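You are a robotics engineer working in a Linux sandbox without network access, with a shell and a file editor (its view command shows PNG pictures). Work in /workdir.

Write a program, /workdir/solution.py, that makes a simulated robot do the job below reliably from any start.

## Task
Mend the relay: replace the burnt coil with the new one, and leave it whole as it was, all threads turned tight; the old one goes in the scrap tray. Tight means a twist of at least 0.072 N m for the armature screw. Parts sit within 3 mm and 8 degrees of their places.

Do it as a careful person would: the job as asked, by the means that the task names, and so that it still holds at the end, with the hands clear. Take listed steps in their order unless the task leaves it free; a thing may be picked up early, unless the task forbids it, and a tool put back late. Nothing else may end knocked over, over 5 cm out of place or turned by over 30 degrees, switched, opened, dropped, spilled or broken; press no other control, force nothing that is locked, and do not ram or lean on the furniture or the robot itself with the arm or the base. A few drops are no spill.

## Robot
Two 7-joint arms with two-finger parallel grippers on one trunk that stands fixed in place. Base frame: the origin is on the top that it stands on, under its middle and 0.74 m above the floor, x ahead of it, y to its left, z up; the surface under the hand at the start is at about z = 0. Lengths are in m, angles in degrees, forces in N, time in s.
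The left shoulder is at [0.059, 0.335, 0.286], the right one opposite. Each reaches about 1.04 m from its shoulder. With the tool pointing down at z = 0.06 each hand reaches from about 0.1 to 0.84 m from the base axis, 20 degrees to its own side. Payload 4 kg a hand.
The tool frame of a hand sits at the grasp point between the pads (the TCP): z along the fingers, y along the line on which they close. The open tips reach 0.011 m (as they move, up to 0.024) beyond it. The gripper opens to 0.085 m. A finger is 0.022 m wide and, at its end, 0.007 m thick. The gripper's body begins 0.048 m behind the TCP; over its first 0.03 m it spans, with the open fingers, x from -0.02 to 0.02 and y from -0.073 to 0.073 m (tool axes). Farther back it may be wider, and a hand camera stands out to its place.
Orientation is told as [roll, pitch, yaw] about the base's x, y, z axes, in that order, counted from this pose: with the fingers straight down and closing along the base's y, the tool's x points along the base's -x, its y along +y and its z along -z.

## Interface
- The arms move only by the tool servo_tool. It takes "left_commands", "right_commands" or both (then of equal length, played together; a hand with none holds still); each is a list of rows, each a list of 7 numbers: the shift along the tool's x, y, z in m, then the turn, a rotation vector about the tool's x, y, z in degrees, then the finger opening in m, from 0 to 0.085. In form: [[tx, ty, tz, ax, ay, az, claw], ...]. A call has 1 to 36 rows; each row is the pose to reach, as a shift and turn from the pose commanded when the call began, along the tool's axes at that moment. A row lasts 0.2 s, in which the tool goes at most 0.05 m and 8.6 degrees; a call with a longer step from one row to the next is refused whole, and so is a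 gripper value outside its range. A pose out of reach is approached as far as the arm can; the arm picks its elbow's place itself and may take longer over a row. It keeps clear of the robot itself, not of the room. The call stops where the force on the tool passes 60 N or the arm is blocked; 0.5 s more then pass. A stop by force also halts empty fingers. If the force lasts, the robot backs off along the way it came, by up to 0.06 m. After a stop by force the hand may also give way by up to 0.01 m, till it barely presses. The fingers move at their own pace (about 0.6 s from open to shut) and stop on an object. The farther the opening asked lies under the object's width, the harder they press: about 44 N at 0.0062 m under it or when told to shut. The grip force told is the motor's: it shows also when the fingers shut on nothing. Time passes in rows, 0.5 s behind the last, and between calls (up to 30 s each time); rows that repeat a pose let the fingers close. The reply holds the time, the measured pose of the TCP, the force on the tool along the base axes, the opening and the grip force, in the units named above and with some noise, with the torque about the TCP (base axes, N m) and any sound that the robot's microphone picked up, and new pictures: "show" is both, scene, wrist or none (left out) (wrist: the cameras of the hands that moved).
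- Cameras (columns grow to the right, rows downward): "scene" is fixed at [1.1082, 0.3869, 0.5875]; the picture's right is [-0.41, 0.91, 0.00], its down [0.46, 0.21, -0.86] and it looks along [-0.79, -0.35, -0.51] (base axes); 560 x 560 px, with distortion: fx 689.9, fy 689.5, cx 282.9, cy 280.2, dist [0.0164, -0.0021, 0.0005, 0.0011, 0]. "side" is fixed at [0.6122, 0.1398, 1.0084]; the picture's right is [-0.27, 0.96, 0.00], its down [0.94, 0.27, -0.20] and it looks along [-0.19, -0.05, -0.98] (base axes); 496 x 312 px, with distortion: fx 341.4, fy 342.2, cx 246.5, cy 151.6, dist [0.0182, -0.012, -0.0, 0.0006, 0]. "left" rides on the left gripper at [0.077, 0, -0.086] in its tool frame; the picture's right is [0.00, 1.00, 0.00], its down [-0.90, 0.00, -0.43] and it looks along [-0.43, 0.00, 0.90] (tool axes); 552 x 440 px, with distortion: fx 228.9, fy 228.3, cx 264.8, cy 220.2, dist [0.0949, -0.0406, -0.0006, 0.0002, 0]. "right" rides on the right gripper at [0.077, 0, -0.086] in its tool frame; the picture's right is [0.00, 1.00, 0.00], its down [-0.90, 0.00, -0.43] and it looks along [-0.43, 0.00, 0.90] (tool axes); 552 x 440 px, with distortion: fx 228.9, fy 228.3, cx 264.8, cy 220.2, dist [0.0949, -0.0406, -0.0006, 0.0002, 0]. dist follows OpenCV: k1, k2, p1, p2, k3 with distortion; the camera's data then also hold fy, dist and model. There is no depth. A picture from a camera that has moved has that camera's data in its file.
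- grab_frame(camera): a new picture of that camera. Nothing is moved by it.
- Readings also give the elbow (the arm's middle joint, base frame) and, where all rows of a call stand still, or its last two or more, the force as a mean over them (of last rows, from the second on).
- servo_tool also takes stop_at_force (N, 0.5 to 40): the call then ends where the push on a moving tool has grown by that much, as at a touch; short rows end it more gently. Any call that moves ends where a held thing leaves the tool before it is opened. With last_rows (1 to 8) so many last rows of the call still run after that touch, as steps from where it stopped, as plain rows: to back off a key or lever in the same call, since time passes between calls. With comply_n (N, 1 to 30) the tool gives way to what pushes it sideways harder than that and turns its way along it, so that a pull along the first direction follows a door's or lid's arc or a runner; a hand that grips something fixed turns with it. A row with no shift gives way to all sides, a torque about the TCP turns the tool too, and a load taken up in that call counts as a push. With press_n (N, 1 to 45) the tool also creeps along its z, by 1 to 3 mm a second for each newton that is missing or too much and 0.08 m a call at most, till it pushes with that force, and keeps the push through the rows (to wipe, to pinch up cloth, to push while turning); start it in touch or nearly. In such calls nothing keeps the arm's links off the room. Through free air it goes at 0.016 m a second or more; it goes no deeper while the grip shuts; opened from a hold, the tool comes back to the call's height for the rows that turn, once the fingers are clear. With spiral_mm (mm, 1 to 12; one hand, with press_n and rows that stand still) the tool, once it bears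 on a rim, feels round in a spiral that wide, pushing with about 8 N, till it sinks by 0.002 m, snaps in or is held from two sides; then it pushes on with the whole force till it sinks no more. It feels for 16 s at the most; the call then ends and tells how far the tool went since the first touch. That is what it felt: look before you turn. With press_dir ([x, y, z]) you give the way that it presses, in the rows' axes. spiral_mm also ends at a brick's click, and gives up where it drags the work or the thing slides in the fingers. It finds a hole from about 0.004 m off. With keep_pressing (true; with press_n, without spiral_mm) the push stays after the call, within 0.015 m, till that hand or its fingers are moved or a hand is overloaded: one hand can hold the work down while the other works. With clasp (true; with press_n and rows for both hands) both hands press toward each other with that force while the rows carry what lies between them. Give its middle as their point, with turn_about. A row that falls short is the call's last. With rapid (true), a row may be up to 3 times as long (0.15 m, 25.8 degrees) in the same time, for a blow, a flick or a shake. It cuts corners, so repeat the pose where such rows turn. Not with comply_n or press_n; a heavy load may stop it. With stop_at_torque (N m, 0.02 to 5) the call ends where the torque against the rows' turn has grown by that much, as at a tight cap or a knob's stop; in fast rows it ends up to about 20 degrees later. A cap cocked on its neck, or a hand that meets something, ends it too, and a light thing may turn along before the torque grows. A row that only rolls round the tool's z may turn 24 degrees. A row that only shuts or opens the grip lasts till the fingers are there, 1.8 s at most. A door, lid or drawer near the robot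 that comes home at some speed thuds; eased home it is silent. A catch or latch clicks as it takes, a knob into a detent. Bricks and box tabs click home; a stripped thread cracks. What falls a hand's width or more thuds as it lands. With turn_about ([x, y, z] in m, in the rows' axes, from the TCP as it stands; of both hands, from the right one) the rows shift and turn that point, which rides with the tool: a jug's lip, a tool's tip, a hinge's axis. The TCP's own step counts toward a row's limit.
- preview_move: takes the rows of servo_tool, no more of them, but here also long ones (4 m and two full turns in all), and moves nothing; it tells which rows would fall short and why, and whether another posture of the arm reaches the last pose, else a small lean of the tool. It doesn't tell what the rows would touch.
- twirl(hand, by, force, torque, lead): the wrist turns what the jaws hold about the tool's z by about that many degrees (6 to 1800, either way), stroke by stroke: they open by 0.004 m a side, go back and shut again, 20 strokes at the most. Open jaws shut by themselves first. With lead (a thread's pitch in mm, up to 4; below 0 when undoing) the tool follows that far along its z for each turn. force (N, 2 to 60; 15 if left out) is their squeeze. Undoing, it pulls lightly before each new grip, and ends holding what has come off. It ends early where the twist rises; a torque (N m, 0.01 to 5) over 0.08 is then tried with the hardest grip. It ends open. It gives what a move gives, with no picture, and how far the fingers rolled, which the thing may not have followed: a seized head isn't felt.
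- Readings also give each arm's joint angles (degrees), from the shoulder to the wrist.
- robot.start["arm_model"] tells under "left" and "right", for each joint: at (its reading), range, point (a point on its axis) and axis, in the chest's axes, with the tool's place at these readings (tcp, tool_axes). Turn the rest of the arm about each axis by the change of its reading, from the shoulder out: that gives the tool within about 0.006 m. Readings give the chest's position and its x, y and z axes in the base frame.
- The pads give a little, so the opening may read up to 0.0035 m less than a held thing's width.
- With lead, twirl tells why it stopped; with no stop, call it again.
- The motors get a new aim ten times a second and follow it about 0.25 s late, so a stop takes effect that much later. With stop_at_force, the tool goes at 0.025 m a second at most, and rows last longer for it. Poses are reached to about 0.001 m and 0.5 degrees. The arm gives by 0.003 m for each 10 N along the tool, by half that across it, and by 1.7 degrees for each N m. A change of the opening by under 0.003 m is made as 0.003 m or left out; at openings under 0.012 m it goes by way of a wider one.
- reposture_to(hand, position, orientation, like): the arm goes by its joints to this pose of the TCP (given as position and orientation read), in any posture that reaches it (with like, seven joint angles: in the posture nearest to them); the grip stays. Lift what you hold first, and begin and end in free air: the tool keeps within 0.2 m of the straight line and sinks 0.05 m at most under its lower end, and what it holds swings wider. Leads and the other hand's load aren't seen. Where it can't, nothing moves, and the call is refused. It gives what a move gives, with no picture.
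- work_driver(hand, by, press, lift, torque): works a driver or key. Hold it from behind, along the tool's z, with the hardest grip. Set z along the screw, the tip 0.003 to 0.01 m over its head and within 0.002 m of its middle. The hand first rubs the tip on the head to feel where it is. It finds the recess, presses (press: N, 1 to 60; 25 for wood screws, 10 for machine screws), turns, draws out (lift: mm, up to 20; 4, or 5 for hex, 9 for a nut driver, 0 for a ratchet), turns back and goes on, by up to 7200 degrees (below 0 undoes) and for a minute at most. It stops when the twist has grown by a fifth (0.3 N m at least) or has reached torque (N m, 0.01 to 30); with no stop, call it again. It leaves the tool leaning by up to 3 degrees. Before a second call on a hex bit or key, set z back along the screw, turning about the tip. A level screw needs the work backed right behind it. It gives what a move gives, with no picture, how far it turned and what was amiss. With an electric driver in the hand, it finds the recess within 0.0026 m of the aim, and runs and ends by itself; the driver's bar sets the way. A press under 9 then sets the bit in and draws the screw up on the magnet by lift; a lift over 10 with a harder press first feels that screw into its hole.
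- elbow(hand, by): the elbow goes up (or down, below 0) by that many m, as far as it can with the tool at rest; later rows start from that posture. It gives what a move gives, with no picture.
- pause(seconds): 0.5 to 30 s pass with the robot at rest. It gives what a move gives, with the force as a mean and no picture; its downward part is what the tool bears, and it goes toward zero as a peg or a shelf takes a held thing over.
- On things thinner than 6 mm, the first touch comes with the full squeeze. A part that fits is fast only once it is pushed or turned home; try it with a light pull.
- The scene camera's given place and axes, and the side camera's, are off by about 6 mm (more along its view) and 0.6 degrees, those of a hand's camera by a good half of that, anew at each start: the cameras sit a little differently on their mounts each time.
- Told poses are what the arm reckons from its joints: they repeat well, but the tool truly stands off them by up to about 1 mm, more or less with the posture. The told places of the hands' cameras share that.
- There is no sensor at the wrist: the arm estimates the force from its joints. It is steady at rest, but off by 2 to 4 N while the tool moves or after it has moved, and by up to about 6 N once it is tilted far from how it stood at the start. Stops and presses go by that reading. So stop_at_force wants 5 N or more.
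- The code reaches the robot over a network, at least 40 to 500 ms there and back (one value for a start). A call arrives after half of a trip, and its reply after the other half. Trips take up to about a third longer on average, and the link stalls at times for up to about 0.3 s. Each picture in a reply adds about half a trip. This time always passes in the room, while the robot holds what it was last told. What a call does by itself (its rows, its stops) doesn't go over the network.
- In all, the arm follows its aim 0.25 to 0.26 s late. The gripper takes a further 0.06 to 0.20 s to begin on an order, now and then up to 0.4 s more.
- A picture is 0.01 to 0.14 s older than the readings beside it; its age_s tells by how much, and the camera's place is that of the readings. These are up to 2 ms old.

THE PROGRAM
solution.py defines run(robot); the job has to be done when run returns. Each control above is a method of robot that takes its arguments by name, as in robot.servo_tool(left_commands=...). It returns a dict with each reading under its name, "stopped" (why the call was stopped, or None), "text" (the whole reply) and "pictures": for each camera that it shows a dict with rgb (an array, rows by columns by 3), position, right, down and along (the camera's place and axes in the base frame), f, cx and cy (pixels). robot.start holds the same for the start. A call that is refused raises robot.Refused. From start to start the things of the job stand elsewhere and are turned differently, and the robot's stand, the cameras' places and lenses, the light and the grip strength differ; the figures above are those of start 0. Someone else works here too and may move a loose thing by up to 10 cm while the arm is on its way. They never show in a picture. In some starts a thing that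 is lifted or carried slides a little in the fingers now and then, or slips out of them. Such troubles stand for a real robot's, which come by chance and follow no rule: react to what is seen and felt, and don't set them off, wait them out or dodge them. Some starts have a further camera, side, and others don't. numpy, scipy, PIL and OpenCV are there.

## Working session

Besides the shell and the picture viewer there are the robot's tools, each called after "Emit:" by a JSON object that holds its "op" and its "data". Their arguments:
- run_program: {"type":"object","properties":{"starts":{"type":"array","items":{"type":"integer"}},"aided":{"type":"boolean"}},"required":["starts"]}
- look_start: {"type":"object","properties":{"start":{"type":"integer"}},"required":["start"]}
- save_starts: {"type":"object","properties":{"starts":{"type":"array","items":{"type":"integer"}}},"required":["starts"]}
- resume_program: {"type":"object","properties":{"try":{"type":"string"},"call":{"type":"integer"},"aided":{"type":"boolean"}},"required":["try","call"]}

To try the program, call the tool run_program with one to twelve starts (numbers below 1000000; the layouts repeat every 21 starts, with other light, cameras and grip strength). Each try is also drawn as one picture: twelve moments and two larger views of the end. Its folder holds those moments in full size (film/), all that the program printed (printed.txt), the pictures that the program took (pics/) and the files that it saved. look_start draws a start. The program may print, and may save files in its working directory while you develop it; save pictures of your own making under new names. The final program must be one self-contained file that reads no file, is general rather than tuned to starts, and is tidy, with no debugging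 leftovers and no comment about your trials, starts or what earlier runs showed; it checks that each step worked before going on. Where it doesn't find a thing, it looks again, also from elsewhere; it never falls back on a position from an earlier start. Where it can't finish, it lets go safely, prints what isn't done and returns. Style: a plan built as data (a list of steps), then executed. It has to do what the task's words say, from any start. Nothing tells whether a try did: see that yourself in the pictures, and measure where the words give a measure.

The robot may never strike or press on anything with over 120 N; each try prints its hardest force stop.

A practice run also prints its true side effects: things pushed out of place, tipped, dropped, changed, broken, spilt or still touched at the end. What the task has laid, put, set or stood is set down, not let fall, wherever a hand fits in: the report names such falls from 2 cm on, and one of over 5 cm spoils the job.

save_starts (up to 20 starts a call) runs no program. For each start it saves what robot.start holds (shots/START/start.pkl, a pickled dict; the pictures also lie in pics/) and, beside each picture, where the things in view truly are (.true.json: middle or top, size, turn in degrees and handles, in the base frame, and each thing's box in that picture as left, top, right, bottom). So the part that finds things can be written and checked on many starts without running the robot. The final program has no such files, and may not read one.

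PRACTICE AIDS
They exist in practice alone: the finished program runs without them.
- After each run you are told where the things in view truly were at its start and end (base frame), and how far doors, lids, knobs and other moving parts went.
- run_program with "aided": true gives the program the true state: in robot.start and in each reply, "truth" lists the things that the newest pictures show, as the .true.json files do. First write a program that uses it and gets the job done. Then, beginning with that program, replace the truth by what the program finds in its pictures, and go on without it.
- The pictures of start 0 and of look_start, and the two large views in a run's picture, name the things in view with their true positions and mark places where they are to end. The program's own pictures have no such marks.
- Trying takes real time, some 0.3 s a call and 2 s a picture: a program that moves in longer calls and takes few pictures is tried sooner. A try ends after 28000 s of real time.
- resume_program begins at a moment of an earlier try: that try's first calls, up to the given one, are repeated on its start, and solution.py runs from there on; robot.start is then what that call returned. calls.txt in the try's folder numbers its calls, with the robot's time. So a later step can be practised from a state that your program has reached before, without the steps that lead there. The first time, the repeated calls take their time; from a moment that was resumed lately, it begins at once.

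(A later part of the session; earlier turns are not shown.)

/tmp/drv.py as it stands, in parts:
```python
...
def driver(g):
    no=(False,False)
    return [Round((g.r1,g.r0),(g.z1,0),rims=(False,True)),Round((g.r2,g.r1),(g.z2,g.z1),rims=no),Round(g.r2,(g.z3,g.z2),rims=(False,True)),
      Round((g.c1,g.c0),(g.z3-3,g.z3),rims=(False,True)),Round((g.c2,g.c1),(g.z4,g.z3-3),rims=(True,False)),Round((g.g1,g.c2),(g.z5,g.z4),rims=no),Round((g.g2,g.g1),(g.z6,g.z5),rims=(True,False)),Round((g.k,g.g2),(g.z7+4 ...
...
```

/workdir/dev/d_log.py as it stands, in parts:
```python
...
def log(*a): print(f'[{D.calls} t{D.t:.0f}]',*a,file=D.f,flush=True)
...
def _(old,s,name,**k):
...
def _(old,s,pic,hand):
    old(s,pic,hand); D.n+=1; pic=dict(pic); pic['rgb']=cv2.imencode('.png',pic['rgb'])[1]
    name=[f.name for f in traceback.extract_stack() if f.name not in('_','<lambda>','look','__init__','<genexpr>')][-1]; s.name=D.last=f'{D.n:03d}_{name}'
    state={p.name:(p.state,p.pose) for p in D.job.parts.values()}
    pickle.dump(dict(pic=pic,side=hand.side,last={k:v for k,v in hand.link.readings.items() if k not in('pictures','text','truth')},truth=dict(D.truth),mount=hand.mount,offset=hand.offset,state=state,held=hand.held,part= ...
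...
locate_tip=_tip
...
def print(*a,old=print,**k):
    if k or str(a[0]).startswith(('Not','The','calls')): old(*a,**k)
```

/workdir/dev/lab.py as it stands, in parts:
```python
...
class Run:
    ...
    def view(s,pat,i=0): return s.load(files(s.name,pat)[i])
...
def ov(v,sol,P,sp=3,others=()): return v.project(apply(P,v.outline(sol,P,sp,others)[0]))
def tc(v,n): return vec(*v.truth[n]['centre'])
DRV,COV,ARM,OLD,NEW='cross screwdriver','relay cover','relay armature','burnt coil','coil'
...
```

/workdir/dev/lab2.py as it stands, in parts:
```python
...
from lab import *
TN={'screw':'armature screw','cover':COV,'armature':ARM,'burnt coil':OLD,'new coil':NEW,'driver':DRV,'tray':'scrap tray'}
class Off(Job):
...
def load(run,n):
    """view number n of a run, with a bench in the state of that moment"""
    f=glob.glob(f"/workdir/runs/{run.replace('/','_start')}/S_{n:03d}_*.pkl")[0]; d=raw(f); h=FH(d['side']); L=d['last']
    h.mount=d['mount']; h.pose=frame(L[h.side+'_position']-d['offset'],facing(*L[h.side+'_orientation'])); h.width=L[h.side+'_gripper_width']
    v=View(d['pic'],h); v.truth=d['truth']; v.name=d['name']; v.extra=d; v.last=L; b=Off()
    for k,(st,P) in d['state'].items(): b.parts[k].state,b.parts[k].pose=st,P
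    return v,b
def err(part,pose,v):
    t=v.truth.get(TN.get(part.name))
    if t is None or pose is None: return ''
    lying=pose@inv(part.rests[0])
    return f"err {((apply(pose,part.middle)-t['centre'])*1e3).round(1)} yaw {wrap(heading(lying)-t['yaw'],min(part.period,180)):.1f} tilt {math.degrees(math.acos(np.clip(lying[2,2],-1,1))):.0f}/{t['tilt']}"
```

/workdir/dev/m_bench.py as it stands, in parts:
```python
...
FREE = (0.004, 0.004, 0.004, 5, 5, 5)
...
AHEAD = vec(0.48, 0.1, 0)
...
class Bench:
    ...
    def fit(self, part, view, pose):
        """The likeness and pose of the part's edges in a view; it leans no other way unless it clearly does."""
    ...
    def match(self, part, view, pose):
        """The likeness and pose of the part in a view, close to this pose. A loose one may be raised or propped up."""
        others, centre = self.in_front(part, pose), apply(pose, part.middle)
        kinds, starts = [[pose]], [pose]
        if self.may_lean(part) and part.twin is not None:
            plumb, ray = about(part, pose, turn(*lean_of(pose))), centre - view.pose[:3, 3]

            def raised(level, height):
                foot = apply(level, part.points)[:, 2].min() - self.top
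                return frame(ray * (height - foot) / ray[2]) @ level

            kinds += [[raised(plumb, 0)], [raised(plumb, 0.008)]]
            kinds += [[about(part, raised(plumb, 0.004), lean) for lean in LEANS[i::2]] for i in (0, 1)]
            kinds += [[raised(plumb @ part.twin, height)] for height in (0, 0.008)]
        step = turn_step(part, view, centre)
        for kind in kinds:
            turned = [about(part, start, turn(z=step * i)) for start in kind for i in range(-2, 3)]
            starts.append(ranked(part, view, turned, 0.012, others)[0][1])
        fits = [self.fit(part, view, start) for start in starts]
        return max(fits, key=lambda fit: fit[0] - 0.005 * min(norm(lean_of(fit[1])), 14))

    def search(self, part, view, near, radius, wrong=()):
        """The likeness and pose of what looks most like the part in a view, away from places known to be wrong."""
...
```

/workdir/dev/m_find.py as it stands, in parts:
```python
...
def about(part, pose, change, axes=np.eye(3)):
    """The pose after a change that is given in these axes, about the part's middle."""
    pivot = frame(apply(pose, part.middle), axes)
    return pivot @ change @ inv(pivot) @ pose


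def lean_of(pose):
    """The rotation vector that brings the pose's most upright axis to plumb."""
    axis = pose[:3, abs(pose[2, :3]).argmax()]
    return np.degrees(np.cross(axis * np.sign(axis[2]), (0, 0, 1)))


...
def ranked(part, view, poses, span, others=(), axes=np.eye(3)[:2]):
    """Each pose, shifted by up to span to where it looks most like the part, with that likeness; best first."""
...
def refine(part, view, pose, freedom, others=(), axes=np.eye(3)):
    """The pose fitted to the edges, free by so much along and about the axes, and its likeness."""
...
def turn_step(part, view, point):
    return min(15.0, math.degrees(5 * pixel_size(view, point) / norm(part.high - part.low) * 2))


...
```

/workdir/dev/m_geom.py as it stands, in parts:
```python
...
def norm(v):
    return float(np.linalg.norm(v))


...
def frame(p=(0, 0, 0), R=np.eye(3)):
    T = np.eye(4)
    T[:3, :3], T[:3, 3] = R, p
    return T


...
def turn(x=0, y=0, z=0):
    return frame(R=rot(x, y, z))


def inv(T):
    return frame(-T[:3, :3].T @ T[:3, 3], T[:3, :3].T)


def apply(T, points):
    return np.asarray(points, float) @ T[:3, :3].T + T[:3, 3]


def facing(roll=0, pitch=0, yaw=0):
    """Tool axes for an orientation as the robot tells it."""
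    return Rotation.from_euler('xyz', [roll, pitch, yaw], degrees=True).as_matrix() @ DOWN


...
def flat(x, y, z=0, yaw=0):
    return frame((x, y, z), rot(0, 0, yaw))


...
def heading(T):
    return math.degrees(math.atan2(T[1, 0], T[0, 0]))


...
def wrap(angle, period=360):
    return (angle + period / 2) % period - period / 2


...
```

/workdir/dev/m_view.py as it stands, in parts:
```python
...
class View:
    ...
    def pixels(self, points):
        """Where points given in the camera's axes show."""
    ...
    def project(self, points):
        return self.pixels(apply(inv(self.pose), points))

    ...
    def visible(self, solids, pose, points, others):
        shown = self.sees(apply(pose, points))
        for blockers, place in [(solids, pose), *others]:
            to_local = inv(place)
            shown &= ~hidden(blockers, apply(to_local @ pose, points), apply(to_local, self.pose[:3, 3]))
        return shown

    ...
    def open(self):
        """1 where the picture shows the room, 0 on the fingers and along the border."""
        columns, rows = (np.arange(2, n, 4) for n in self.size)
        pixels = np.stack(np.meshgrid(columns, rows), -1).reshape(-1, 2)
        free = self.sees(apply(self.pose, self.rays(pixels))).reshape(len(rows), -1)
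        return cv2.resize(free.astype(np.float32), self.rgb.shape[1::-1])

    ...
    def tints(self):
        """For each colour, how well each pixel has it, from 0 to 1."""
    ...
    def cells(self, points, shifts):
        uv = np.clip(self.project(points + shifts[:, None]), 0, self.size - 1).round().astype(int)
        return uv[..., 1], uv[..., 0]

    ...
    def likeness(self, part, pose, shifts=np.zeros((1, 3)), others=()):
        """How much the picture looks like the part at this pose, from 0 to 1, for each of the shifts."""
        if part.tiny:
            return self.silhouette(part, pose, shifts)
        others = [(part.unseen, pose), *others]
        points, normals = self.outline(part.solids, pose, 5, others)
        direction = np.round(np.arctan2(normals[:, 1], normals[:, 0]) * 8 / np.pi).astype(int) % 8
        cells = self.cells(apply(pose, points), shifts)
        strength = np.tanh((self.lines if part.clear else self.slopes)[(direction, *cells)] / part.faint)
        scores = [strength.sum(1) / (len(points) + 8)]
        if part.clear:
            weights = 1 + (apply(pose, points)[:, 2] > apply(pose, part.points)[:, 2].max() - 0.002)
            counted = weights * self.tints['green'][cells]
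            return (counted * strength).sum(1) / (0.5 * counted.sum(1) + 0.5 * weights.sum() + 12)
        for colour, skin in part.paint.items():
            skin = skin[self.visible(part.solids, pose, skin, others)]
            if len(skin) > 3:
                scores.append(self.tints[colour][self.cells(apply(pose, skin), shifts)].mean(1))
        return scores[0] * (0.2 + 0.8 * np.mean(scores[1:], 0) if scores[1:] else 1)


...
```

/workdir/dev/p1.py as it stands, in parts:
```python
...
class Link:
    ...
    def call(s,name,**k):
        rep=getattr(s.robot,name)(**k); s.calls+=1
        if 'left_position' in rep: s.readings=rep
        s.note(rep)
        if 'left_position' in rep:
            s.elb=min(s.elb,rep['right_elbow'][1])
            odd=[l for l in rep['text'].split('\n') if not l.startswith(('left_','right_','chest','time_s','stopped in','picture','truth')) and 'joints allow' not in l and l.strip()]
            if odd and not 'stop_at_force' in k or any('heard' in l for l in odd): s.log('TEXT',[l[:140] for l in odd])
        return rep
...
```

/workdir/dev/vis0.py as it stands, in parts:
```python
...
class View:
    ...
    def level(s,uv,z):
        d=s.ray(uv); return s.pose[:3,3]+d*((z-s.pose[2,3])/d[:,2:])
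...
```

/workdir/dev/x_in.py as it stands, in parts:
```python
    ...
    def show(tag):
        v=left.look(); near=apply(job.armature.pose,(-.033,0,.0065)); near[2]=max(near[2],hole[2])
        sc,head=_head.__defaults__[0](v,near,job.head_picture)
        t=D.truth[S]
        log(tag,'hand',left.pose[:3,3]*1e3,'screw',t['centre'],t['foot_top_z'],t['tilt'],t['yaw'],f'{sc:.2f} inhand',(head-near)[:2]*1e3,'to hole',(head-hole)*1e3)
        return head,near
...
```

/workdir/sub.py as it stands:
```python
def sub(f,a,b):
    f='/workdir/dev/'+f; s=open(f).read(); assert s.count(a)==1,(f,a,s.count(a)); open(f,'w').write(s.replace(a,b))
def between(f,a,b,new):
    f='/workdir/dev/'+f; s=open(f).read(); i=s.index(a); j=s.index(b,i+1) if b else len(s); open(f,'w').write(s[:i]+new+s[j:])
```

```bash
cd /workdir; cp -r dev /tmp/dev_bak_047; cat dev/lab.py | head -60; cat py; nproc; cat > /tmp/t1.py <<'E'
from lab2 import *
for r,n in (('047/82',76),('047/82',73),('047/88',73),('047/88',72),('047/88',71),('047/88',76),('047/80',158)):
    v,b=load(r,n); p=b.coil; t=v.truth[NEW]
    pose=flat(*t['centre'][:2],t['centre'][2]-.021,t['yaw'])
    s,pose=refine(p,v,pose,FREE)
    print(r,n,round(s,2),err(p,pose,v))
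    for c,skin in p.paint.items():
        k=skin[v.visible(p.solids,pose,skin,[(p.unseen,pose)])]
        print('   ',c,len(k),len(skin),v.tints[c][v.cells(apply(pose,k),np.zeros((1,3)))].mean() if len(k) else None)
E
./py /tmp/t1.py
```

```text
import sys,glob,pickle,time,os
sys.path.insert(0,'/workdir/dev')
from data import *
for m in os.environ.get('MODS','geom shape view parts find').split():
    exec(compile(open(f'/workdir/dev/m_{m}.py').read(),f'/workdir/dev/m_{m}.py','exec'))
np.set_printoptions(precision=2,suppress=True,linewidth=200)
NOM=frame((.077,0,-.086),Rotation.from_matrix(np.array([[0,1,0],[-.903,0,-.43],[-.43,0,.903]]).T).as_matrix())
class FH:
    def __init__(s,side): s.side=side; s.mount=NOM.copy(); s.balance=None
class Run:
    def __init__(s,name,cal=True):
        s.name=name.replace('/','_start'); s.h={k:FH(k) for k in('left','right')}; s.relay={}
        f=f'/workdir/runs/{s.name}/cal.pkl'
        if cal and os.path.exists(f):
            for k,(M,P) in pickle.load(open(f,'rb')).items(): s.h[k].mount=M; s.relay[k]=P
    def views(s,pat): return [s.load(f) for f in files(s.name,pat)]
    def view(s,pat,i=0): return s.load(files(s.name,pat)[i])
    def load(s,f):
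        d=raw(f); h=s.h[d['side']]; L=d['last']; h.pose=frame(L[h.side+'_position'],facing(*L[h.side+'_orientation'])); h.width=L[h.side+'_gripper_width']
        v=View(d['pic'],h); v.truth=d.get("truth"); v.width=h.width; v.last=L; v.name=d['name']; v.poses={k:frame(L[k+'_position'],facing(*L[k+'_orientation'])) for k in s.h}; v.extra=d; return v
def show(items,cols=3,W=560,fn='/workdir/m.png',dot=18,gamma=.75):
    ims=[];L=[]
    for v,uvs,box in items:
        if box is None:
            a=np.vstack(uvs); a=np.clip(a,0,v.size); c=(a.min(0)+a.max(0))/2; r=(a.max(0)-a.min(0)).max()/2+10
            box=[int(max(0,c[0]-r)),int(max(0,c[1]-r)),int(c[0]+r),int(c[1]+r)]
        x0,y0,x1,y1=box; im=v.rgb[y0:y1,x0:x1,::-1]; k=W/max(im.shape[:2])
        im=cv2.resize(im,None,fx=k,fy=k,interpolation=cv2.INTER_CUBIC); im=(255*(np.clip(im,0,255)/255.)**gamma).astype(np.uint8).copy()
        for uv,col in zip(uvs,[(0,255,0),(255,0,255),(255,255,0),(0,0,255)]):
            for u in uv: cv2.circle(im,(int(((u[0]-x0+.5)*k-.5)*16),int(((u[1]-y0+.5)*k-.5)*16)),dot,col,-1,cv2.LINE_AA,4)
        ims.append(im);L.append(v.name)
    cv2.imwrite(fn,montage(ims,cols,L))
def ov(v,sol,P,sp=3,others=()): return v.project(apply(P,v.outline(sol,P,sp,others)[0]))
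def tc(v,n): return vec(*v.truth[n]['centre'])
DRV,COV,ARM,OLD,NEW='cross screwdriver','relay cover','relay armature','burnt coil','coil'
R21=[f'021/{n}' for n in(0,2,4,9,11,15,16,17)]
def joint(groups,geo0,gsig,reaches=(3,2.5,2,1.5,1.5,1.5),faint=1.,gap=.003):
    """groups: list of (sig, fn(g,x)->[(view,solids,pose,others)]); returns geometry and per-group parameters"""
    names=list(geo0); g0=np.array([geo0[k] for k in names],float); g=g0.copy(); gs=np.array([gsig.get(k,gsig.get('*',1)) for k in names],float)
    X=[np.zeros(len(s)) for s,_ in groups]; ng=len(g)
    class G:
        def __init__(s,g): s.__dict__.update(zip(names,g))
    def pts(v,sol,P,eye):
        E=[s.edges(eye,gap) for s in sol]; return np.vstack([e[0] for e in E]),np.vstack([e[1] for e in E])
    for reach in reaches:
        B=[]
        for (sig,fn),x in zip(groups,X):
            sig=np.array(sig,float); K=[]; r=[]; st=[]
            for v,sol,P,oth in fn(G(g),x):
                eye=apply(inv(P),v.pose[:3,3]); p,t=pts(v,sol,P,eye); uv=v.project(apply(P,p)); a=v.project(apply(P,p+1e-3*t))-uv; l=np.linalg.norm(a,axis=1)
                if oth is None: ok=l>.2
                else: ok=v.visible(sol,P,p,oth)&(l>.25)
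                n=a[ok,::-1]*(1,-1)/l[ok,None]; K.append((ok,uv[ok],n,eye))
                if ok.any(): o,s_=v.nearest_edges(uv[ok],n,reach); r.append(o); st.append(s_)
            r=np.concatenate(r); st=np.concatenate(st); J=[]
            for i in range(ng+len(x)):
                for h in(1e-3,-1e-3):
                    gg=g.copy(); xx=x.copy()
                    if i<ng: gg[i]+=h*gs[i]
                    else: xx[i-ng]+=h*sig[i-ng]
#!/bin/bash
PYTHONPATH=/workdir/dev:$PYTHONPATH exec python "$@"
2
047/82 76 0.37 err [-0.1  0.3  1.5] yaw 1.0 tilt 1/0
    dark 25 112 0.8233461
    yellow 4 84 0.0
047/82 73 0.73 err [-0.9  0.7  1. ] yaw 0.1 tilt 0/0
    dark 12 112 1.0
    yellow 0 84 None
047/88 73 0.24 err [ 0.1  1.3 -0.6] yaw -1.1 tilt 2/16
    dark 14 112 1.0
    yellow 0 84 None
047/88 72 0.46 err [ 1.1  1.8 -0.7] yaw -0.6 tilt 3/16
    dark 15 112 0.8666667
    yellow 0 84 None
047/88 71 0.47 err [0.8 0.9 1.4] yaw -1.0 tilt 4/16
    dark 31 112 0.76031977
    yellow 17 84 0.7482734
047/88 76 0.41 err [ 0.8 -0.6 -0.3] yaw -1.5 tilt 3/16
    dark 28 112 0.84617436
    yellow 28 84 0.9105527
047/80 158 0.63 err [-1.  -1.   0.7] yaw -0.0 tilt 2/0
    dark 32 112 0.6884134
    yellow 30 84 0.9514615
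```

```bash
cd /workdir; cat > /tmp/reg.py <<'E'
# regression: redo match on pick/release/ready_coil views of coils, from the belief of that moment
from lab2 import *
import re
out={}
runs=sys.argv[2:]
for d in runs:
    r=d.replace('runs/','').replace('_start','/')
    for l in open(f'/workdir/{d}/log.txt'):
        m=re.search(r'match (new coil|burnt coil) (\w+) (\d+)_(pick|release|ready_coil)',l)
        if not m or (r,int(m[3])) in out: continue
        v,b=load(r,int(m[3])); p=b.parts[m[1]]
        t=v.truth.get(TN[p.name])
        if p.pose is None or t is None or norm(p.centre-t['centre'])>.03 : continue
        if p.state=='parked' and m[4]=='pick' and m[1]=='new coil' and int(m[3])%3: continue
        t0=time.time(); s,pose=b.match(p,v,p.pose)
        e=(apply(pose,p.middle)-t['centre'])*1e3; tilt=math.degrees(math.acos(np.clip(pose[2,2],-1,1)))
        out[r,int(m[3])]=(m[1],p.state,m[4],s,norm(e),abs(wrap(heading(pose)-t['yaw'],90)),tilt,t['tilt'],time.time()-t0)
pickle.dump(out,open(sys.argv[1],'wb'))
E
(time ./py /tmp/reg.py /tmp/r0a.pkl runs/044_start* runs/047_start8[08]) 2>&1 | tail -3 &
(time ./py /tmp/reg.py /tmp/r0b.pkl runs/047_start[67]* runs/047_start81 runs/039_start* ) 2>&1 | tail -3; wait
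```

```text
real	0m41.857s
user	0m41.273s
sys	0m0.207s
real	1m7.836s
user	1m7.027s
sys	0m0.341s
```

```bash
cd /workdir; cat > /tmp/e1.py <<'E'
from sub import *
sub('m_view.py','''        scores = [strength.sum(1) / (len(points) + 8)]
        if part.clear:''','''        if part.clear:''')
sub('m_view.py','''        for colour, skin in part.paint.items():
            skin = skin[self.visible(part.solids, pose, skin, others)]
            if len(skin) > 3:
                scores.append(self.tints[colour][self.cells(apply(pose, skin), shifts)].mean(1))
        return scores[0] * (0.2 + 0.8 * np.mean(scores[1:], 0) if scores[1:] else 1)
''','''        tints, weights = [], []
        for colour, skin in part.paint.items():
            shown = skin[self.visible(part.solids, pose, skin, others)]
            if len(shown) > 3:
                tints.append(self.tints[colour][self.cells(apply(pose, shown), shifts)].mean(1))
                weights.append(min(len(shown) / len(skin), 0.14) ** 2)
        return strength.sum(1) / (len(points) + 8) * (0.2 + 0.8 * np.average(tints, 0, weights) if tints else 1)
''')
sub('m_bench.py','''            plumb, ray = about(part, pose, turn(*lean_of(pose))), centre - view.pose[:3, 3]
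''','''            plumb, ray = about(part, pose, turn(*lean_of(pose))), centre - view.pose[:3, 3]
            plumb, twin = sorted((plumb, plumb @ part.twin), key=lambda level: level[2, 2] < -0.5)
''')
sub('m_bench.py','''            kinds += [[raised(plumb @ part.twin, height)] for height in (0, 0.008)]
        step = turn_step(part, view, centre)
        for kind in kinds:
            turned = [about(part, start, turn(z=step * i)) for start in kind for i in range(-2, 3)]
            starts.append(ranked(part, view, turned, 0.012, others)[0][1])
        fits = [self.fit(part, view, start) for start in starts]
        return max(fits, key=lambda fit: fit[0] - 0.005 * min(norm(lean_of(fit[1])), 14))
''','''            kinds += [[raised(twin, height)] for height in (0, 0.008)]
        step = turn_step(part, view, centre)
        for kind in kinds:
            square = part.period == 90 and abs(kind[0][2, 2]) > 0.99 and part.state != 'fitted'
            yaws = np.arange(-45, 45, step) if square else step * np.arange(-2, 3)
            turned = [about(part, start, turn(z=yaw)) for start in kind for yaw in yaws]
            starts.append(ranked(part, view, turned, 0.012, others)[0][1])
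        fits = [self.fit(part, view, start) for start in starts]
        return max(fits, key=lambda fit: fit[0] - 0.004 * min(norm(lean_of(fit[1])), 14) + 0.04 * fit[1][2, 2])
''')
E
./py /tmp/e1.py; cat > /tmp/cmp.py <<'E'
import pickle,sys,numpy as np
def L(n): return {**pickle.load(open(f'/tmp/r{n}a.pkl','rb')),**pickle.load(open(f'/tmp/r{n}b.pkl','rb'))}
a,b=L(sys.argv[1]),L(sys.argv[2])
bad=lambda r:r[4]>4 or (r[5]>8 and r[7]<45) or abs(r[6]-r[7])>7
print(len(a),sum(map(bad,a.values())),sum(map(bad,b.values())),'min score',sorted(round(r[3],2) for r in a.values())[:8],sorted(round(r[3],2) for r in b.values())[:8],'t',sum(r[8] for r in a.values()),sum(r[8] for r in b.values()))
for k in a:
    if bad(a[k]) or bad(b[k]) : print(k,a[k][:3],np.round(a[k][3:8],2).tolist(),'->',np.round(b[k][3:7],2).tolist())
E
./py /tmp/reg.py /tmp/r1a.pkl runs/044_start* runs/047_start8[08] & ./py /tmp/reg.py /tmp/r1b.pkl runs/047_start[67]* runs/047_start81 runs/039_start*; wait; python /tmp/cmp.py 0 1
```

```text
228 40 25 min score [np.float32(0.31), np.float32(0.42), np.float32(0.43), np.float32(0.43), np.float32(0.48), np.float32(0.5), np.float32(0.5), np.float32(0.51)] [np.float64(0.43), np.float64(0.49), np.float64(0.5), np.float64(0.5), np.float64(0.51), np.float64(0.53), np.float64(0.54), np.float64(0.55)] t 104.73860478401184 147.73951029777527
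('044/63', 55) ('new coil', 'loose', 'pick') [0.72, 7.9, 1.9, 0.0, 0.0] -> [0.72, 7.92, 0.35, 0.0]
('044/64', 69) ('new coil', 'loose', 'pick') [0.7, 8.13, 0.12, 0.0, 0.0] -> [0.7, 7.92, 0.31, 0.0]
('044/66', 41) ('new coil', 'loose', 'pick') [0.76, 7.93, 0.54, 0.0, 0.0] -> [0.77, 1.22, 1.08, 0.0]
('044/69', 62) ('new coil', 'loose', 'pick') [0.61, 1.78, 1.86, 0.0, 0.0] -> [0.64, 8.16, 2.06, 0.89]
('044/70', 46) ('new coil', 'loose', 'pick') [0.63, 8.93, 0.14, 2.6, 0.0] -> [0.63, 9.35, 4.37, 2.89]
('044/72', 57) ('new coil', 'loose', 'pick') [0.62, 7.68, 1.47, 0.0, 0.0] -> [0.63, 0.51, 1.15, 0.0]
('047/80', 94) ('new coil', 'loose', 'pick') [0.58, 7.36, 37.28, 0.0, 16.0] -> [0.63, 4.86, 1.68, 180.0]
('047/80', 95) ('new coil', 'loose', 'pick') [0.63, 5.73, 44.28, 2.67, 16.0] -> [0.59, 6.02, 0.85, 0.0]
('047/80', 96) ('new coil', 'loose', 'pick') [0.57, 3.83, 43.93, 5.06, 16.0] -> [0.58, 3.86, 19.69, 6.31]
('047/80', 99) ('new coil', 'parked', 'release') [0.43, 0.86, 36.27, 0.0, 0.0] -> [0.57, 0.86, 0.36, 0.0]
('047/80', 100) ('new coil', 'parked', 'ready_coil') [0.48, 1.53, 37.32, 0.0, 0.0] -> [0.53, 1.67, 1.69, 0.0]
('047/80', 101) ('new coil', 'parked', 'ready_coil') [0.64, 2.07, 38.08, 0.0, 0.0] -> [0.75, 2.04, 0.44, 0.0]
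('047/80', 156) ('new coil', 'parked', 'pick') [0.51, 1.51, 38.1, 0.0, 0.0] -> [0.66, 1.62, 0.16, 0.0]
('047/88', 71) ('new coil', 'loose', 'pick') [0.58, 1.83, 8.68, 14.14, 16.0] -> [0.58, 1.83, 8.68, 14.14]
('047/88', 72) ('new coil', 'loose', 'pick') [0.58, 7.81, 0.81, 2.29, 16.0] -> [0.62, 1.72, 1.58, 14.14]
('047/88', 74) ('new coil', 'loose', 'pick') [0.59, 6.19, 0.48, 179.86, 16.0] -> [0.57, 8.15, 1.4, 179.86]
('047/88', 75) ('new coil', 'loose', 'pick') [0.43, 6.89, 0.45, 180.0, 16.0] -> [0.7, 2.78, 2.53, 14.0]
('047/88', 76) ('new coil', 'loose', 'pick') [0.68, 14.41, 5.88, 164.52, 16.0] -> [0.71, 1.82, 4.27, 14.0]
('047/88', 77) ('new coil', 'loose', 'pick') [0.62, 22.86, 1.6, 165.83, 16.0] -> [0.59, 1.71, 0.28, 15.67]
('047/88', 78) ('new coil', 'loose', 'pick') [0.63, 11.7, 8.22, 165.83, 16.0] -> [0.71, 0.84, 0.63, 15.85]
('047/88', 79) ('new coil', 'loose', 'pick') [0.66, 16.3, 8.48, 165.86, 16.0] -> [0.72, 0.74, 1.26, 15.87]
('047/88', 80) ('new coil', 'loose', 'pick') [0.6, 22.9, 3.26, 165.86, 16.0] -> [0.59, 22.9, 3.36, 165.86]
('047/88', 81) ('new coil', 'loose', 'pick') [0.62, 11.44, 7.01, 165.86, 16.0] -> [0.71, 2.49, 1.51, 14.14]
('047/88', 82) ('new coil', 'loose', 'pick') [0.64, 17.79, 9.67, 165.86, 16.0] -> [0.71, 1.6, 12.87, 14.63]
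('047/88', 83) ('new coil', 'loose', 'pick') [0.59, 22.87, 0.75, 165.86, 16.0] -> [0.56, 3.55, 0.66, 14.14]
('047/88', 84) ('new coil', 'loose', 'pick') [0.61, 11.9, 10.95, 165.86, 16.0] -> [0.7, 0.67, 0.27, 15.91]
('047/88', 85) ('new coil', 'loose', 'pick') [0.65, 16.26, 10.06, 165.86, 16.0] -> [0.74, 0.9, 1.09, 15.87]
('047/88', 86) ('new coil', 'loose', 'pick') [0.54, 20.91, 15.15, 162.54, 16.0] -> [0.54, 4.7, 1.17, 16.52]
('047/88', 89) ('new coil', 'parked', 'release') [0.77, 10.97, 1.03, 90.0, 90.0] -> [0.77, 10.97, 1.03, 90.0]
('047/88', 90) ('new coil', 'parked', 'pick') [0.5, 7.53, 1.9, 90.0, 90.0] -> [0.5, 7.53, 1.9, 90.0]
('047/88', 93) ('new coil', 'parked', 'pick') [0.67, 12.76, 0.69, 90.0, 90.0] -> [0.67, 12.76, 0.69, 90.0]
('047/88', 99) ('new coil', 'loose', 'pick') [0.62, 7.6, 0.21, 2.43, 0.0] -> [0.6, 1.13, 0.15, 0.0]
('047/73', 61) ('new coil', 'loose', 'pick') [0.66, 8.66, 2.15, 180.0, 0.0] -> [0.66, 8.67, 1.02, 180.0]
('047/73', 62) ('new coil', 'loose', 'pick') [0.54, 10.65, 12.54, 166.0, 0.0] -> [0.49, 7.31, 2.55, 14.0]
('047/73', 63) ('new coil', 'loose', 'pick') [0.65, 10.54, 2.98, 0.66, 0.0] -> [0.65, 10.97, 4.39, 0.9]
('047/73', 64) ('new coil', 'loose', 'pick') [0.65, 8.7, 2.16, 180.0, 0.0] -> [0.65, 8.71, 0.88, 180.0]
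('047/73', 65) ('new coil', 'loose', 'pick') [0.68, 1.17, 3.48, 0.0, 0.0] -> [0.7, 4.79, 1.94, 3.98]
('047/74', 50) ('new coil', 'loose', 'pick') [0.72, 8.0, 2.71, 0.0, 0.0] -> [0.73, 8.09, 0.74, 0.0]
('047/76', 66) ('new coil', 'loose', 'pick') [0.74, 14.82, 0.42, 90.0, 92.0] -> [0.74, 14.82, 0.42, 90.0]
('047/76', 68) ('new coil', 'loose', 'pick') [0.71, 9.69, 0.98, 90.0, 92.0] -> [0.71, 9.69, 0.98, 90.0]
('047/77', 54) ('new coil', 'loose', 'pick') [0.58, 1.29, 0.49, 0.0, 0.0] -> [0.59, 8.2, 4.31, 0.0]
('047/81', 66) ('new coil', 'loose', 'pick') [0.67, 4.0, 8.35, 7.28, 0.0] -> [0.67, 4.0, 8.35, 7.28]
('047/81', 84) ('new coil', 'parked', 'pick') [0.58, 1.19, 8.65, 0.0, 0.0] -> [0.55, 1.21, 0.59, 0.0]
```

```bash
cd /workdir; cat > /tmp/t2.py <<'E'
from lab2 import *
items=[]
for r,n in (('047/73',61),('047/73',64),('047/80',94),('047/88',74),('047/80',96),('047/73',62)):
    v,b=load(r,n); p=b.coil; t=v.truth[NEW]
    F=[]; old=b.fit
    def fit(*a):
        f=old(*a); F.append(f); return f
    b.fit=fit
    s,pose=b.match(p,v,p.pose); print(r,n,t['centre'],t['tilt'])
    for s,P in F: print('   ',round(s,2),err(p,P,v))
    up=max((f for f in F if f[1][2,2]>0),key=lambda f:f[0])[1]
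    items.append((v,[ov(v,p.solids,pose,5),ov(v,p.solids,up,5)],None))
show(items,3,W=500,dot=24)
E
./py /tmp/t2.py
```

```text
047/73 61 [0.647, -0.001, 0.029] 0
    0.48 err [-0.8 -5.3 -7.8] yaw -4.4 tilt 5/0
    0.56 err [-1.5  1.3 -7.8] yaw -6.7 tilt 0/0
    0.53 err [-1.6  1.2 -8.6] yaw -7.4 tilt 0/0
    0.55 err [-0.8 -0.3 -0.6] yaw -0.4 tilt 0/0
    0.55 err [-2.8  4.4 -5.1] yaw 16.2 tilt 13/0
    0.56 err [-4.3  3.7 -4.6] yaw -13.6 tilt 14/0
    0.66 err [ 0.2  0.8 -8.6] yaw -1.0 tilt 180/0
    0.65 err [ 1.   0.4 -0.6] yaw -1.1 tilt 180/0
047/73 64 [0.647, -0.001, 0.029] 0
    0.35 err [ 6.1  0.1 -6.8] yaw -3.0 tilt 3/0
    0.55 err [-2.3  0.2 -7. ] yaw 1.3 tilt 1/0
    0.56 err [-2.3  0.7 -8.6] yaw -8.8 tilt 0/0
    0.57 err [-0.3 -0.8 -0.6] yaw 4.9 tilt 0/0
    0.46 err [-1.2  3.8 -5. ] yaw -2.6 tilt 11/0
    0.61 err [-4.3  4.4 -4.6] yaw -22.2 tilt 14/0
    0.65 err [ 0.5  1.1 -8.6] yaw -0.9 tilt 180/0
    0.63 err [ 0.2  0.5 -0.6] yaw -8.1 tilt 180/0
047/80 94 [0.812, 0.11, 0.024] 16
    0.39 err [-3.2 -1.1  4.8] yaw -42.4 tilt 1/16
    0.51 err [-3.1 -0.4  4.8] yaw 2.2 tilt 1/16
    0.45 err [-2.8 -1.1 -2.6] yaw -2.8 tilt 0/16
    0.51 err [-3.7 -1.2  5.4] yaw -2.5 tilt 0/16
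    0.52 err [-2.  -2.9  1.4] yaw 26.4 tilt 14/16
    0.55 err [-1.6 -1.4  1.4] yaw -27.2 tilt 14/16
    0.63 err [-4.   0.7 -2.6] yaw 1.7 tilt 180/16
    0.59 err [-4.6  0.8  5.4] yaw -1.9 tilt 180/16
047/88 74 [0.864, 0.264, 0.025] 16
    0.53 err [-1.1  0.   0.7] yaw 2.0 tilt 14/16
    0.53 err [-1.1  0.   0.7] yaw 2.0 tilt 14/16
    0.45 err [-1.9 -0.7 -3.3] yaw 4.9 tilt 0/16
    0.46 err [-2.5 -0.7  4.7] yaw 4.5 tilt 0/16
    0.52 err [ 0.7 -0.5  0.7] yaw -10.2 tilt 14/16
    0.53 err [-0.9  0.1  0.7] yaw 2.8 tilt 14/16
    0.56 err [-7.2 -6.8 -3.3] yaw 5.0 tilt 180/16
    0.57 err [-5.7 -3.4  4.7] yaw 1.4 tilt 180/16
047/80 96 [0.812, 0.11, 0.024] 16
    0.57 err [ 1.3 -3.6  0.6] yaw -43.9 tilt 5/16
    0.58 err [ 0.7 -3.8  0.5] yaw -19.7 tilt 6/16
    0.48 err [ 2.4 -4.  -1.2] yaw -27.0 tilt 2/16
    0.43 err [ 2.9 -4.   2. ] yaw -33.4 tilt 1/16
    0.56 err [-1.6 -4.4  1.4] yaw -44.7 tilt 14/16
    0.58 err [-0.5 -1.5  1.4] yaw -41.8 tilt 14/16
    0.22 err [ 1.1 -4.9 -2.6] yaw 21.8 tilt 180/16
    0.2 err [ 1.8 -3.8  5.4] yaw 12.5 tilt 180/16
047/73 62 [0.647, -0.001, 0.029] 0
    0.22 err [-1.2  1.1 -8.6] yaw -4.2 tilt 180/0
    0.37 err [11.4 -0.3 -8.6] yaw -12.1 tilt 180/0
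    0.37 err [-1.2 -0.3 -8.6] yaw 2.4 tilt 0/0
    0.29 err [-11.    0.   -0.6] yaw 0.3 tilt 0/0
    0.49 err [-5.6 -0.5 -4.6] yaw -2.6 tilt 14/0
    0.47 err [-4.9 -3.7 -4.6] yaw -19.3 tilt 14/0
    0.37 err [11.4 -0.3 -8.6] yaw -12.1 tilt 180/0
    0.45 err [ 4.9 -0.3 -0.6] yaw -12.6 tilt 178/0
```

View /workdir/m.png

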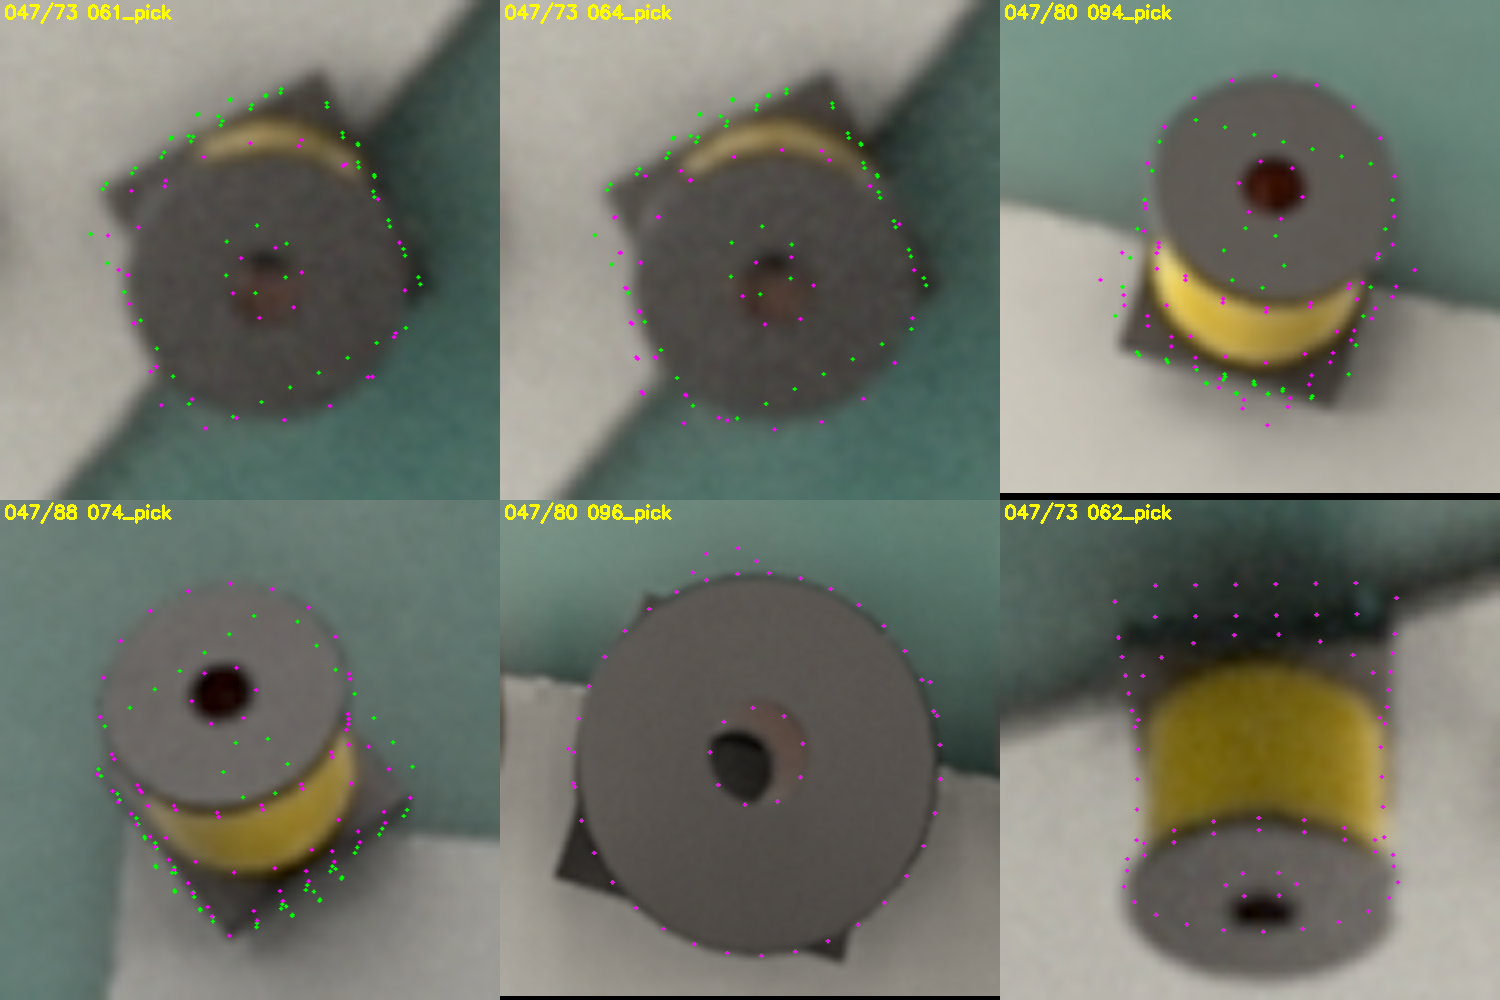

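```bash
cd /workdir; cat > /tmp/reg2.py <<'E'
# scores of other parts at their believed pose after a match; and tips
from lab2 import *
import re
out={}
for d in sys.argv[2:]:
    r=d.replace('runs/','').replace('_start','/')
    for l in open(f'/workdir/{d}/log.txt'):
        m=re.search(r'match (armature|driver|tray) (\w+) (\d+)_(pick|release|scrap_coil)',l)
        if m and (r,int(m[3])) not in out and int(m[3])<140:
            v,b=load(r,int(m[3])); p=b.parts[m[1]]; t=v.truth.get(TN[p.name])
            if p.pose is None or t is None or norm(p.centre-t['centre'])>.03 : continue
            s,pose=b.match(p,v,p.pose); out[r,int(m[3])]=(m[1],float(s),norm((apply(pose,p.middle)-t['centre'])[:2])*1e3)
        m=re.search(r' peek (\d+) ',l)
        if m and int(m[1])%5==0 and int(m[1])<140:
            v,b=load(r,int(m[1])); L=v.last; tool=frame(L['left_position'],facing(*L['left_orientation'])); 
            tip=apply(inv(tool),b.driver.pose[:3,3]); s,t=locate_tip([(v,tool)],tip); out[r,int(m[1])]=('tip',float(s),norm(t-tip)*1e3)
        m=re.search(r'match relay lost (\d+)_survey',l)
        if m:
            v,b=load(r,int(m[1])); s,P=b.search(b.relay,v,AHEAD,.6); out[r,int(m[1])]=('relay',float(s),0 if P is None else norm(P[:2,3]-tc(v,COV)[:2])*1e3)
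pickle.dump(out,open(sys.argv[1],'wb'))
E
./py /tmp/reg2.py /tmp/q0a.pkl runs/044_start* & ./py /tmp/reg2.py /tmp/q0b.pkl runs/047_start7[4-9] runs/047_start8[018]; wait
cat > /tmp/e2.py <<'E'
from sub import *
sub('m_view.py','''        tints, weights = [], []
        for colour, skin in part.paint.items():
            shown = skin[self.visible(part.solids, pose, skin, others)]
            if len(shown) > 3:
                tints.append(self.tints[colour][self.cells(apply(pose, shown), shifts)].mean(1))
                weights.append(min(len(shown) / len(skin), 0.14) ** 2)
        return strength.sum(1) / (len(points) + 8) * (0.2 + 0.8 * np.average(tints, 0, weights) if tints else 1)
''','''        pixels = self.project(apply(pose, points))
        weights = 1 / np.exp(-((pixels - pixels[:, None]) ** 2).sum(2) / 8).sum(1)
        tints, shares = [], []
        for colour, skin in part.paint.items():
            shown = skin[self.visible(part.solids, pose, skin, others)]
            if len(shown) > 3:
                tints.append(self.tints[colour][self.cells(apply(pose, shown), shifts)].mean(1))
                shares.append(min(len(shown) / len(skin), 0.14) ** 2)
        return strength @ weights / (weights.sum() + 6) * (0.2 + 0.8 * np.average(tints, 0, shares) if tints else 1)
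''')
E
./py /tmp/e2.py
./py /tmp/reg2.py /tmp/q1a.pkl runs/044_start* & ./py /tmp/reg2.py /tmp/q1b.pkl runs/047_start7[4-9] runs/047_start8[018]; wait
cat > /tmp/cmp2.py <<'E'
import pickle,sys,numpy as np
np.set_printoptions(precision=2,suppress=True)
def L(n): return {**pickle.load(open(f'/tmp/q{n}a.pkl','rb')),**pickle.load(open(f'/tmp/q{n}b.pkl','rb'))}
a,b=L(sys.argv[1]),L(sys.argv[2])
for kind in('armature','driver','tray','tip','relay'):
    A,B=(np.array([x[k][1:] for k in a if a[k][0]==kind]) for x in(a,b))
    print(kind,len(A),'score',np.percentile(A[:,0],[0,5,50,100]),'->',np.percentile(B[:,0],[0,5,50,100]),'err',np.percentile(A[:,1],[50,95,100]),'->',np.percentile(B[:,1],[50,95,100]))
E
python /tmp/cmp2.py 0 1
```

```text
armature 143 score [0.67 0.71 0.85 0.89] -> [0.67 0.7  0.84 0.89] err [0.71 1.53 1.94] -> [0.71 1.53 1.94]
driver 158 score [0.53 0.65 0.71 0.79] -> [0.55 0.68 0.73 0.81] err [0.92 2.41 4.76] -> [0.91 2.41 4.76]
tray 16 score [0.77 0.77 0.79 0.83] -> [0.77 0.77 0.8  0.83] err [0.67 1.35 1.49] -> [0.67 1.35 1.49]
tip 134 score [0.34 0.48 0.57 0.66] -> [0.34 0.51 0.59 0.67] err [ 1.53  5.12 13.54] -> [ 1.57  5.67 13.54]
relay 46 score [0.27 0.37 0.71 0.82] -> [0.26 0.34 0.71 0.83] err [  4.22  12.11 276.14] -> [  4.22  22.09 276.14]
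```

```bash
cd /workdir; ./py /tmp/reg.py /tmp/r2a.pkl runs/044_start* runs/047_start8[08] & ./py /tmp/reg.py /tmp/r2b.pkl runs/047_start[67]* runs/047_start81 runs/039_start*; wait; python /tmp/cmp.py 1 2
```

```text
228 25 23 min score [np.float64(0.43), np.float64(0.49), np.float64(0.5), np.float64(0.5), np.float64(0.51), np.float64(0.53), np.float64(0.54), np.float64(0.55)] [np.float64(0.46), np.float64(0.46), np.float64(0.48), np.float64(0.5), np.float64(0.5), np.float64(0.51), np.float64(0.52), np.float64(0.52)] t 147.73951029777527 171.3276126384735
('044/63', 55) ('new coil', 'loose', 'pick') [0.72, 7.92, 0.35, 0.0, 0.0] -> [0.73, 7.92, 0.35, 0.0]
('044/64', 69) ('new coil', 'loose', 'pick') [0.7, 7.92, 0.31, 0.0, 0.0] -> [0.66, 0.16, 0.15, 0.0]
('044/65', 55) ('new coil', 'loose', 'pick') [0.67, 1.3, 2.07, 0.0, 0.0] -> [0.65, 8.91, 2.57, 0.0]
('044/68', 51) ('new coil', 'loose', 'pick') [0.68, 1.12, 0.31, 0.0, 0.0] -> [0.66, 7.68, 8.49, 0.0]
('044/69', 62) ('new coil', 'loose', 'pick') [0.64, 8.16, 2.06, 0.89, 0.0] -> [0.64, 8.16, 2.06, 0.89]
('044/70', 46) ('new coil', 'loose', 'pick') [0.63, 9.35, 4.37, 2.89, 0.0] -> [0.62, 9.35, 4.37, 2.89]
('047/80', 94) ('new coil', 'loose', 'pick') [0.63, 4.86, 1.68, 180.0, 16.0] -> [0.54, 6.99, 30.28, 2.57]
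('047/80', 95) ('new coil', 'loose', 'pick') [0.59, 6.02, 0.85, 0.0, 16.0] -> [0.63, 5.96, 33.27, 0.0]
('047/80', 96) ('new coil', 'loose', 'pick') [0.58, 3.86, 19.69, 6.31, 16.0] -> [0.61, 3.86, 19.69, 6.31]
('047/88', 71) ('new coil', 'loose', 'pick') [0.58, 1.83, 8.68, 14.14, 16.0] -> [0.53, 1.83, 8.68, 14.14]
('047/88', 72) ('new coil', 'loose', 'pick') [0.62, 1.72, 1.58, 14.14, 16.0] -> [0.54, 5.35, 7.8, 0.14]
('047/88', 74) ('new coil', 'loose', 'pick') [0.57, 8.15, 1.4, 179.86, 16.0] -> [0.51, 1.32, 2.04, 14.0]
('047/88', 80) ('new coil', 'loose', 'pick') [0.59, 22.9, 3.36, 165.86, 16.0] -> [0.61, 22.9, 3.36, 165.86]
('047/88', 82) ('new coil', 'loose', 'pick') [0.71, 1.6, 12.87, 14.63, 16.0] -> [0.69, 1.6, 12.87, 14.63]
('047/88', 86) ('new coil', 'loose', 'pick') [0.54, 4.7, 1.17, 16.52, 16.0] -> [0.5, 4.14, 0.44, 14.14]
('047/88', 89) ('new coil', 'parked', 'release') [0.77, 10.97, 1.03, 90.0, 90.0] -> [0.72, 10.97, 1.03, 90.0]
('047/88', 90) ('new coil', 'parked', 'pick') [0.5, 7.53, 1.9, 90.0, 90.0] -> [0.48, 6.63, 0.81, 90.0]
('047/88', 93) ('new coil', 'parked', 'pick') [0.67, 12.76, 0.69, 90.0, 90.0] -> [0.6, 12.76, 0.69, 90.0]
('047/73', 61) ('new coil', 'loose', 'pick') [0.66, 8.67, 1.02, 180.0, 0.0] -> [0.52, 1.06, 0.36, 0.0]
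('047/73', 62) ('new coil', 'loose', 'pick') [0.49, 7.31, 2.55, 14.0, 0.0] -> [0.46, 7.31, 2.55, 14.0]
('047/73', 63) ('new coil', 'loose', 'pick') [0.65, 10.97, 4.39, 0.9, 0.0] -> [0.62, 10.97, 4.39, 0.9]
('047/73', 64) ('new coil', 'loose', 'pick') [0.65, 8.71, 0.88, 180.0, 0.0] -> [0.53, 1.09, 4.92, 0.0]
('047/73', 65) ('new coil', 'loose', 'pick') [0.7, 4.79, 1.94, 3.98, 0.0] -> [0.68, 4.79, 1.94, 3.98]
('047/74', 50) ('new coil', 'loose', 'pick') [0.73, 8.09, 0.74, 0.0, 0.0] -> [0.71, 8.09, 0.74, 0.0]
('047/76', 66) ('new coil', 'loose', 'pick') [0.74, 14.82, 0.42, 90.0, 92.0] -> [0.68, 14.82, 0.42, 90.0]
('047/76', 68) ('new coil', 'loose', 'pick') [0.71, 9.69, 0.98, 90.0, 92.0] -> [0.66, 9.69, 0.98, 90.0]
('047/77', 54) ('new coil', 'loose', 'pick') [0.59, 8.2, 4.31, 0.0, 0.0] -> [0.56, 1.2, 2.69, 0.0]
('047/81', 66) ('new coil', 'loose', 'pick') [0.67, 4.0, 8.35, 7.28, 0.0] -> [0.66, 4.0, 8.35, 7.28]
```

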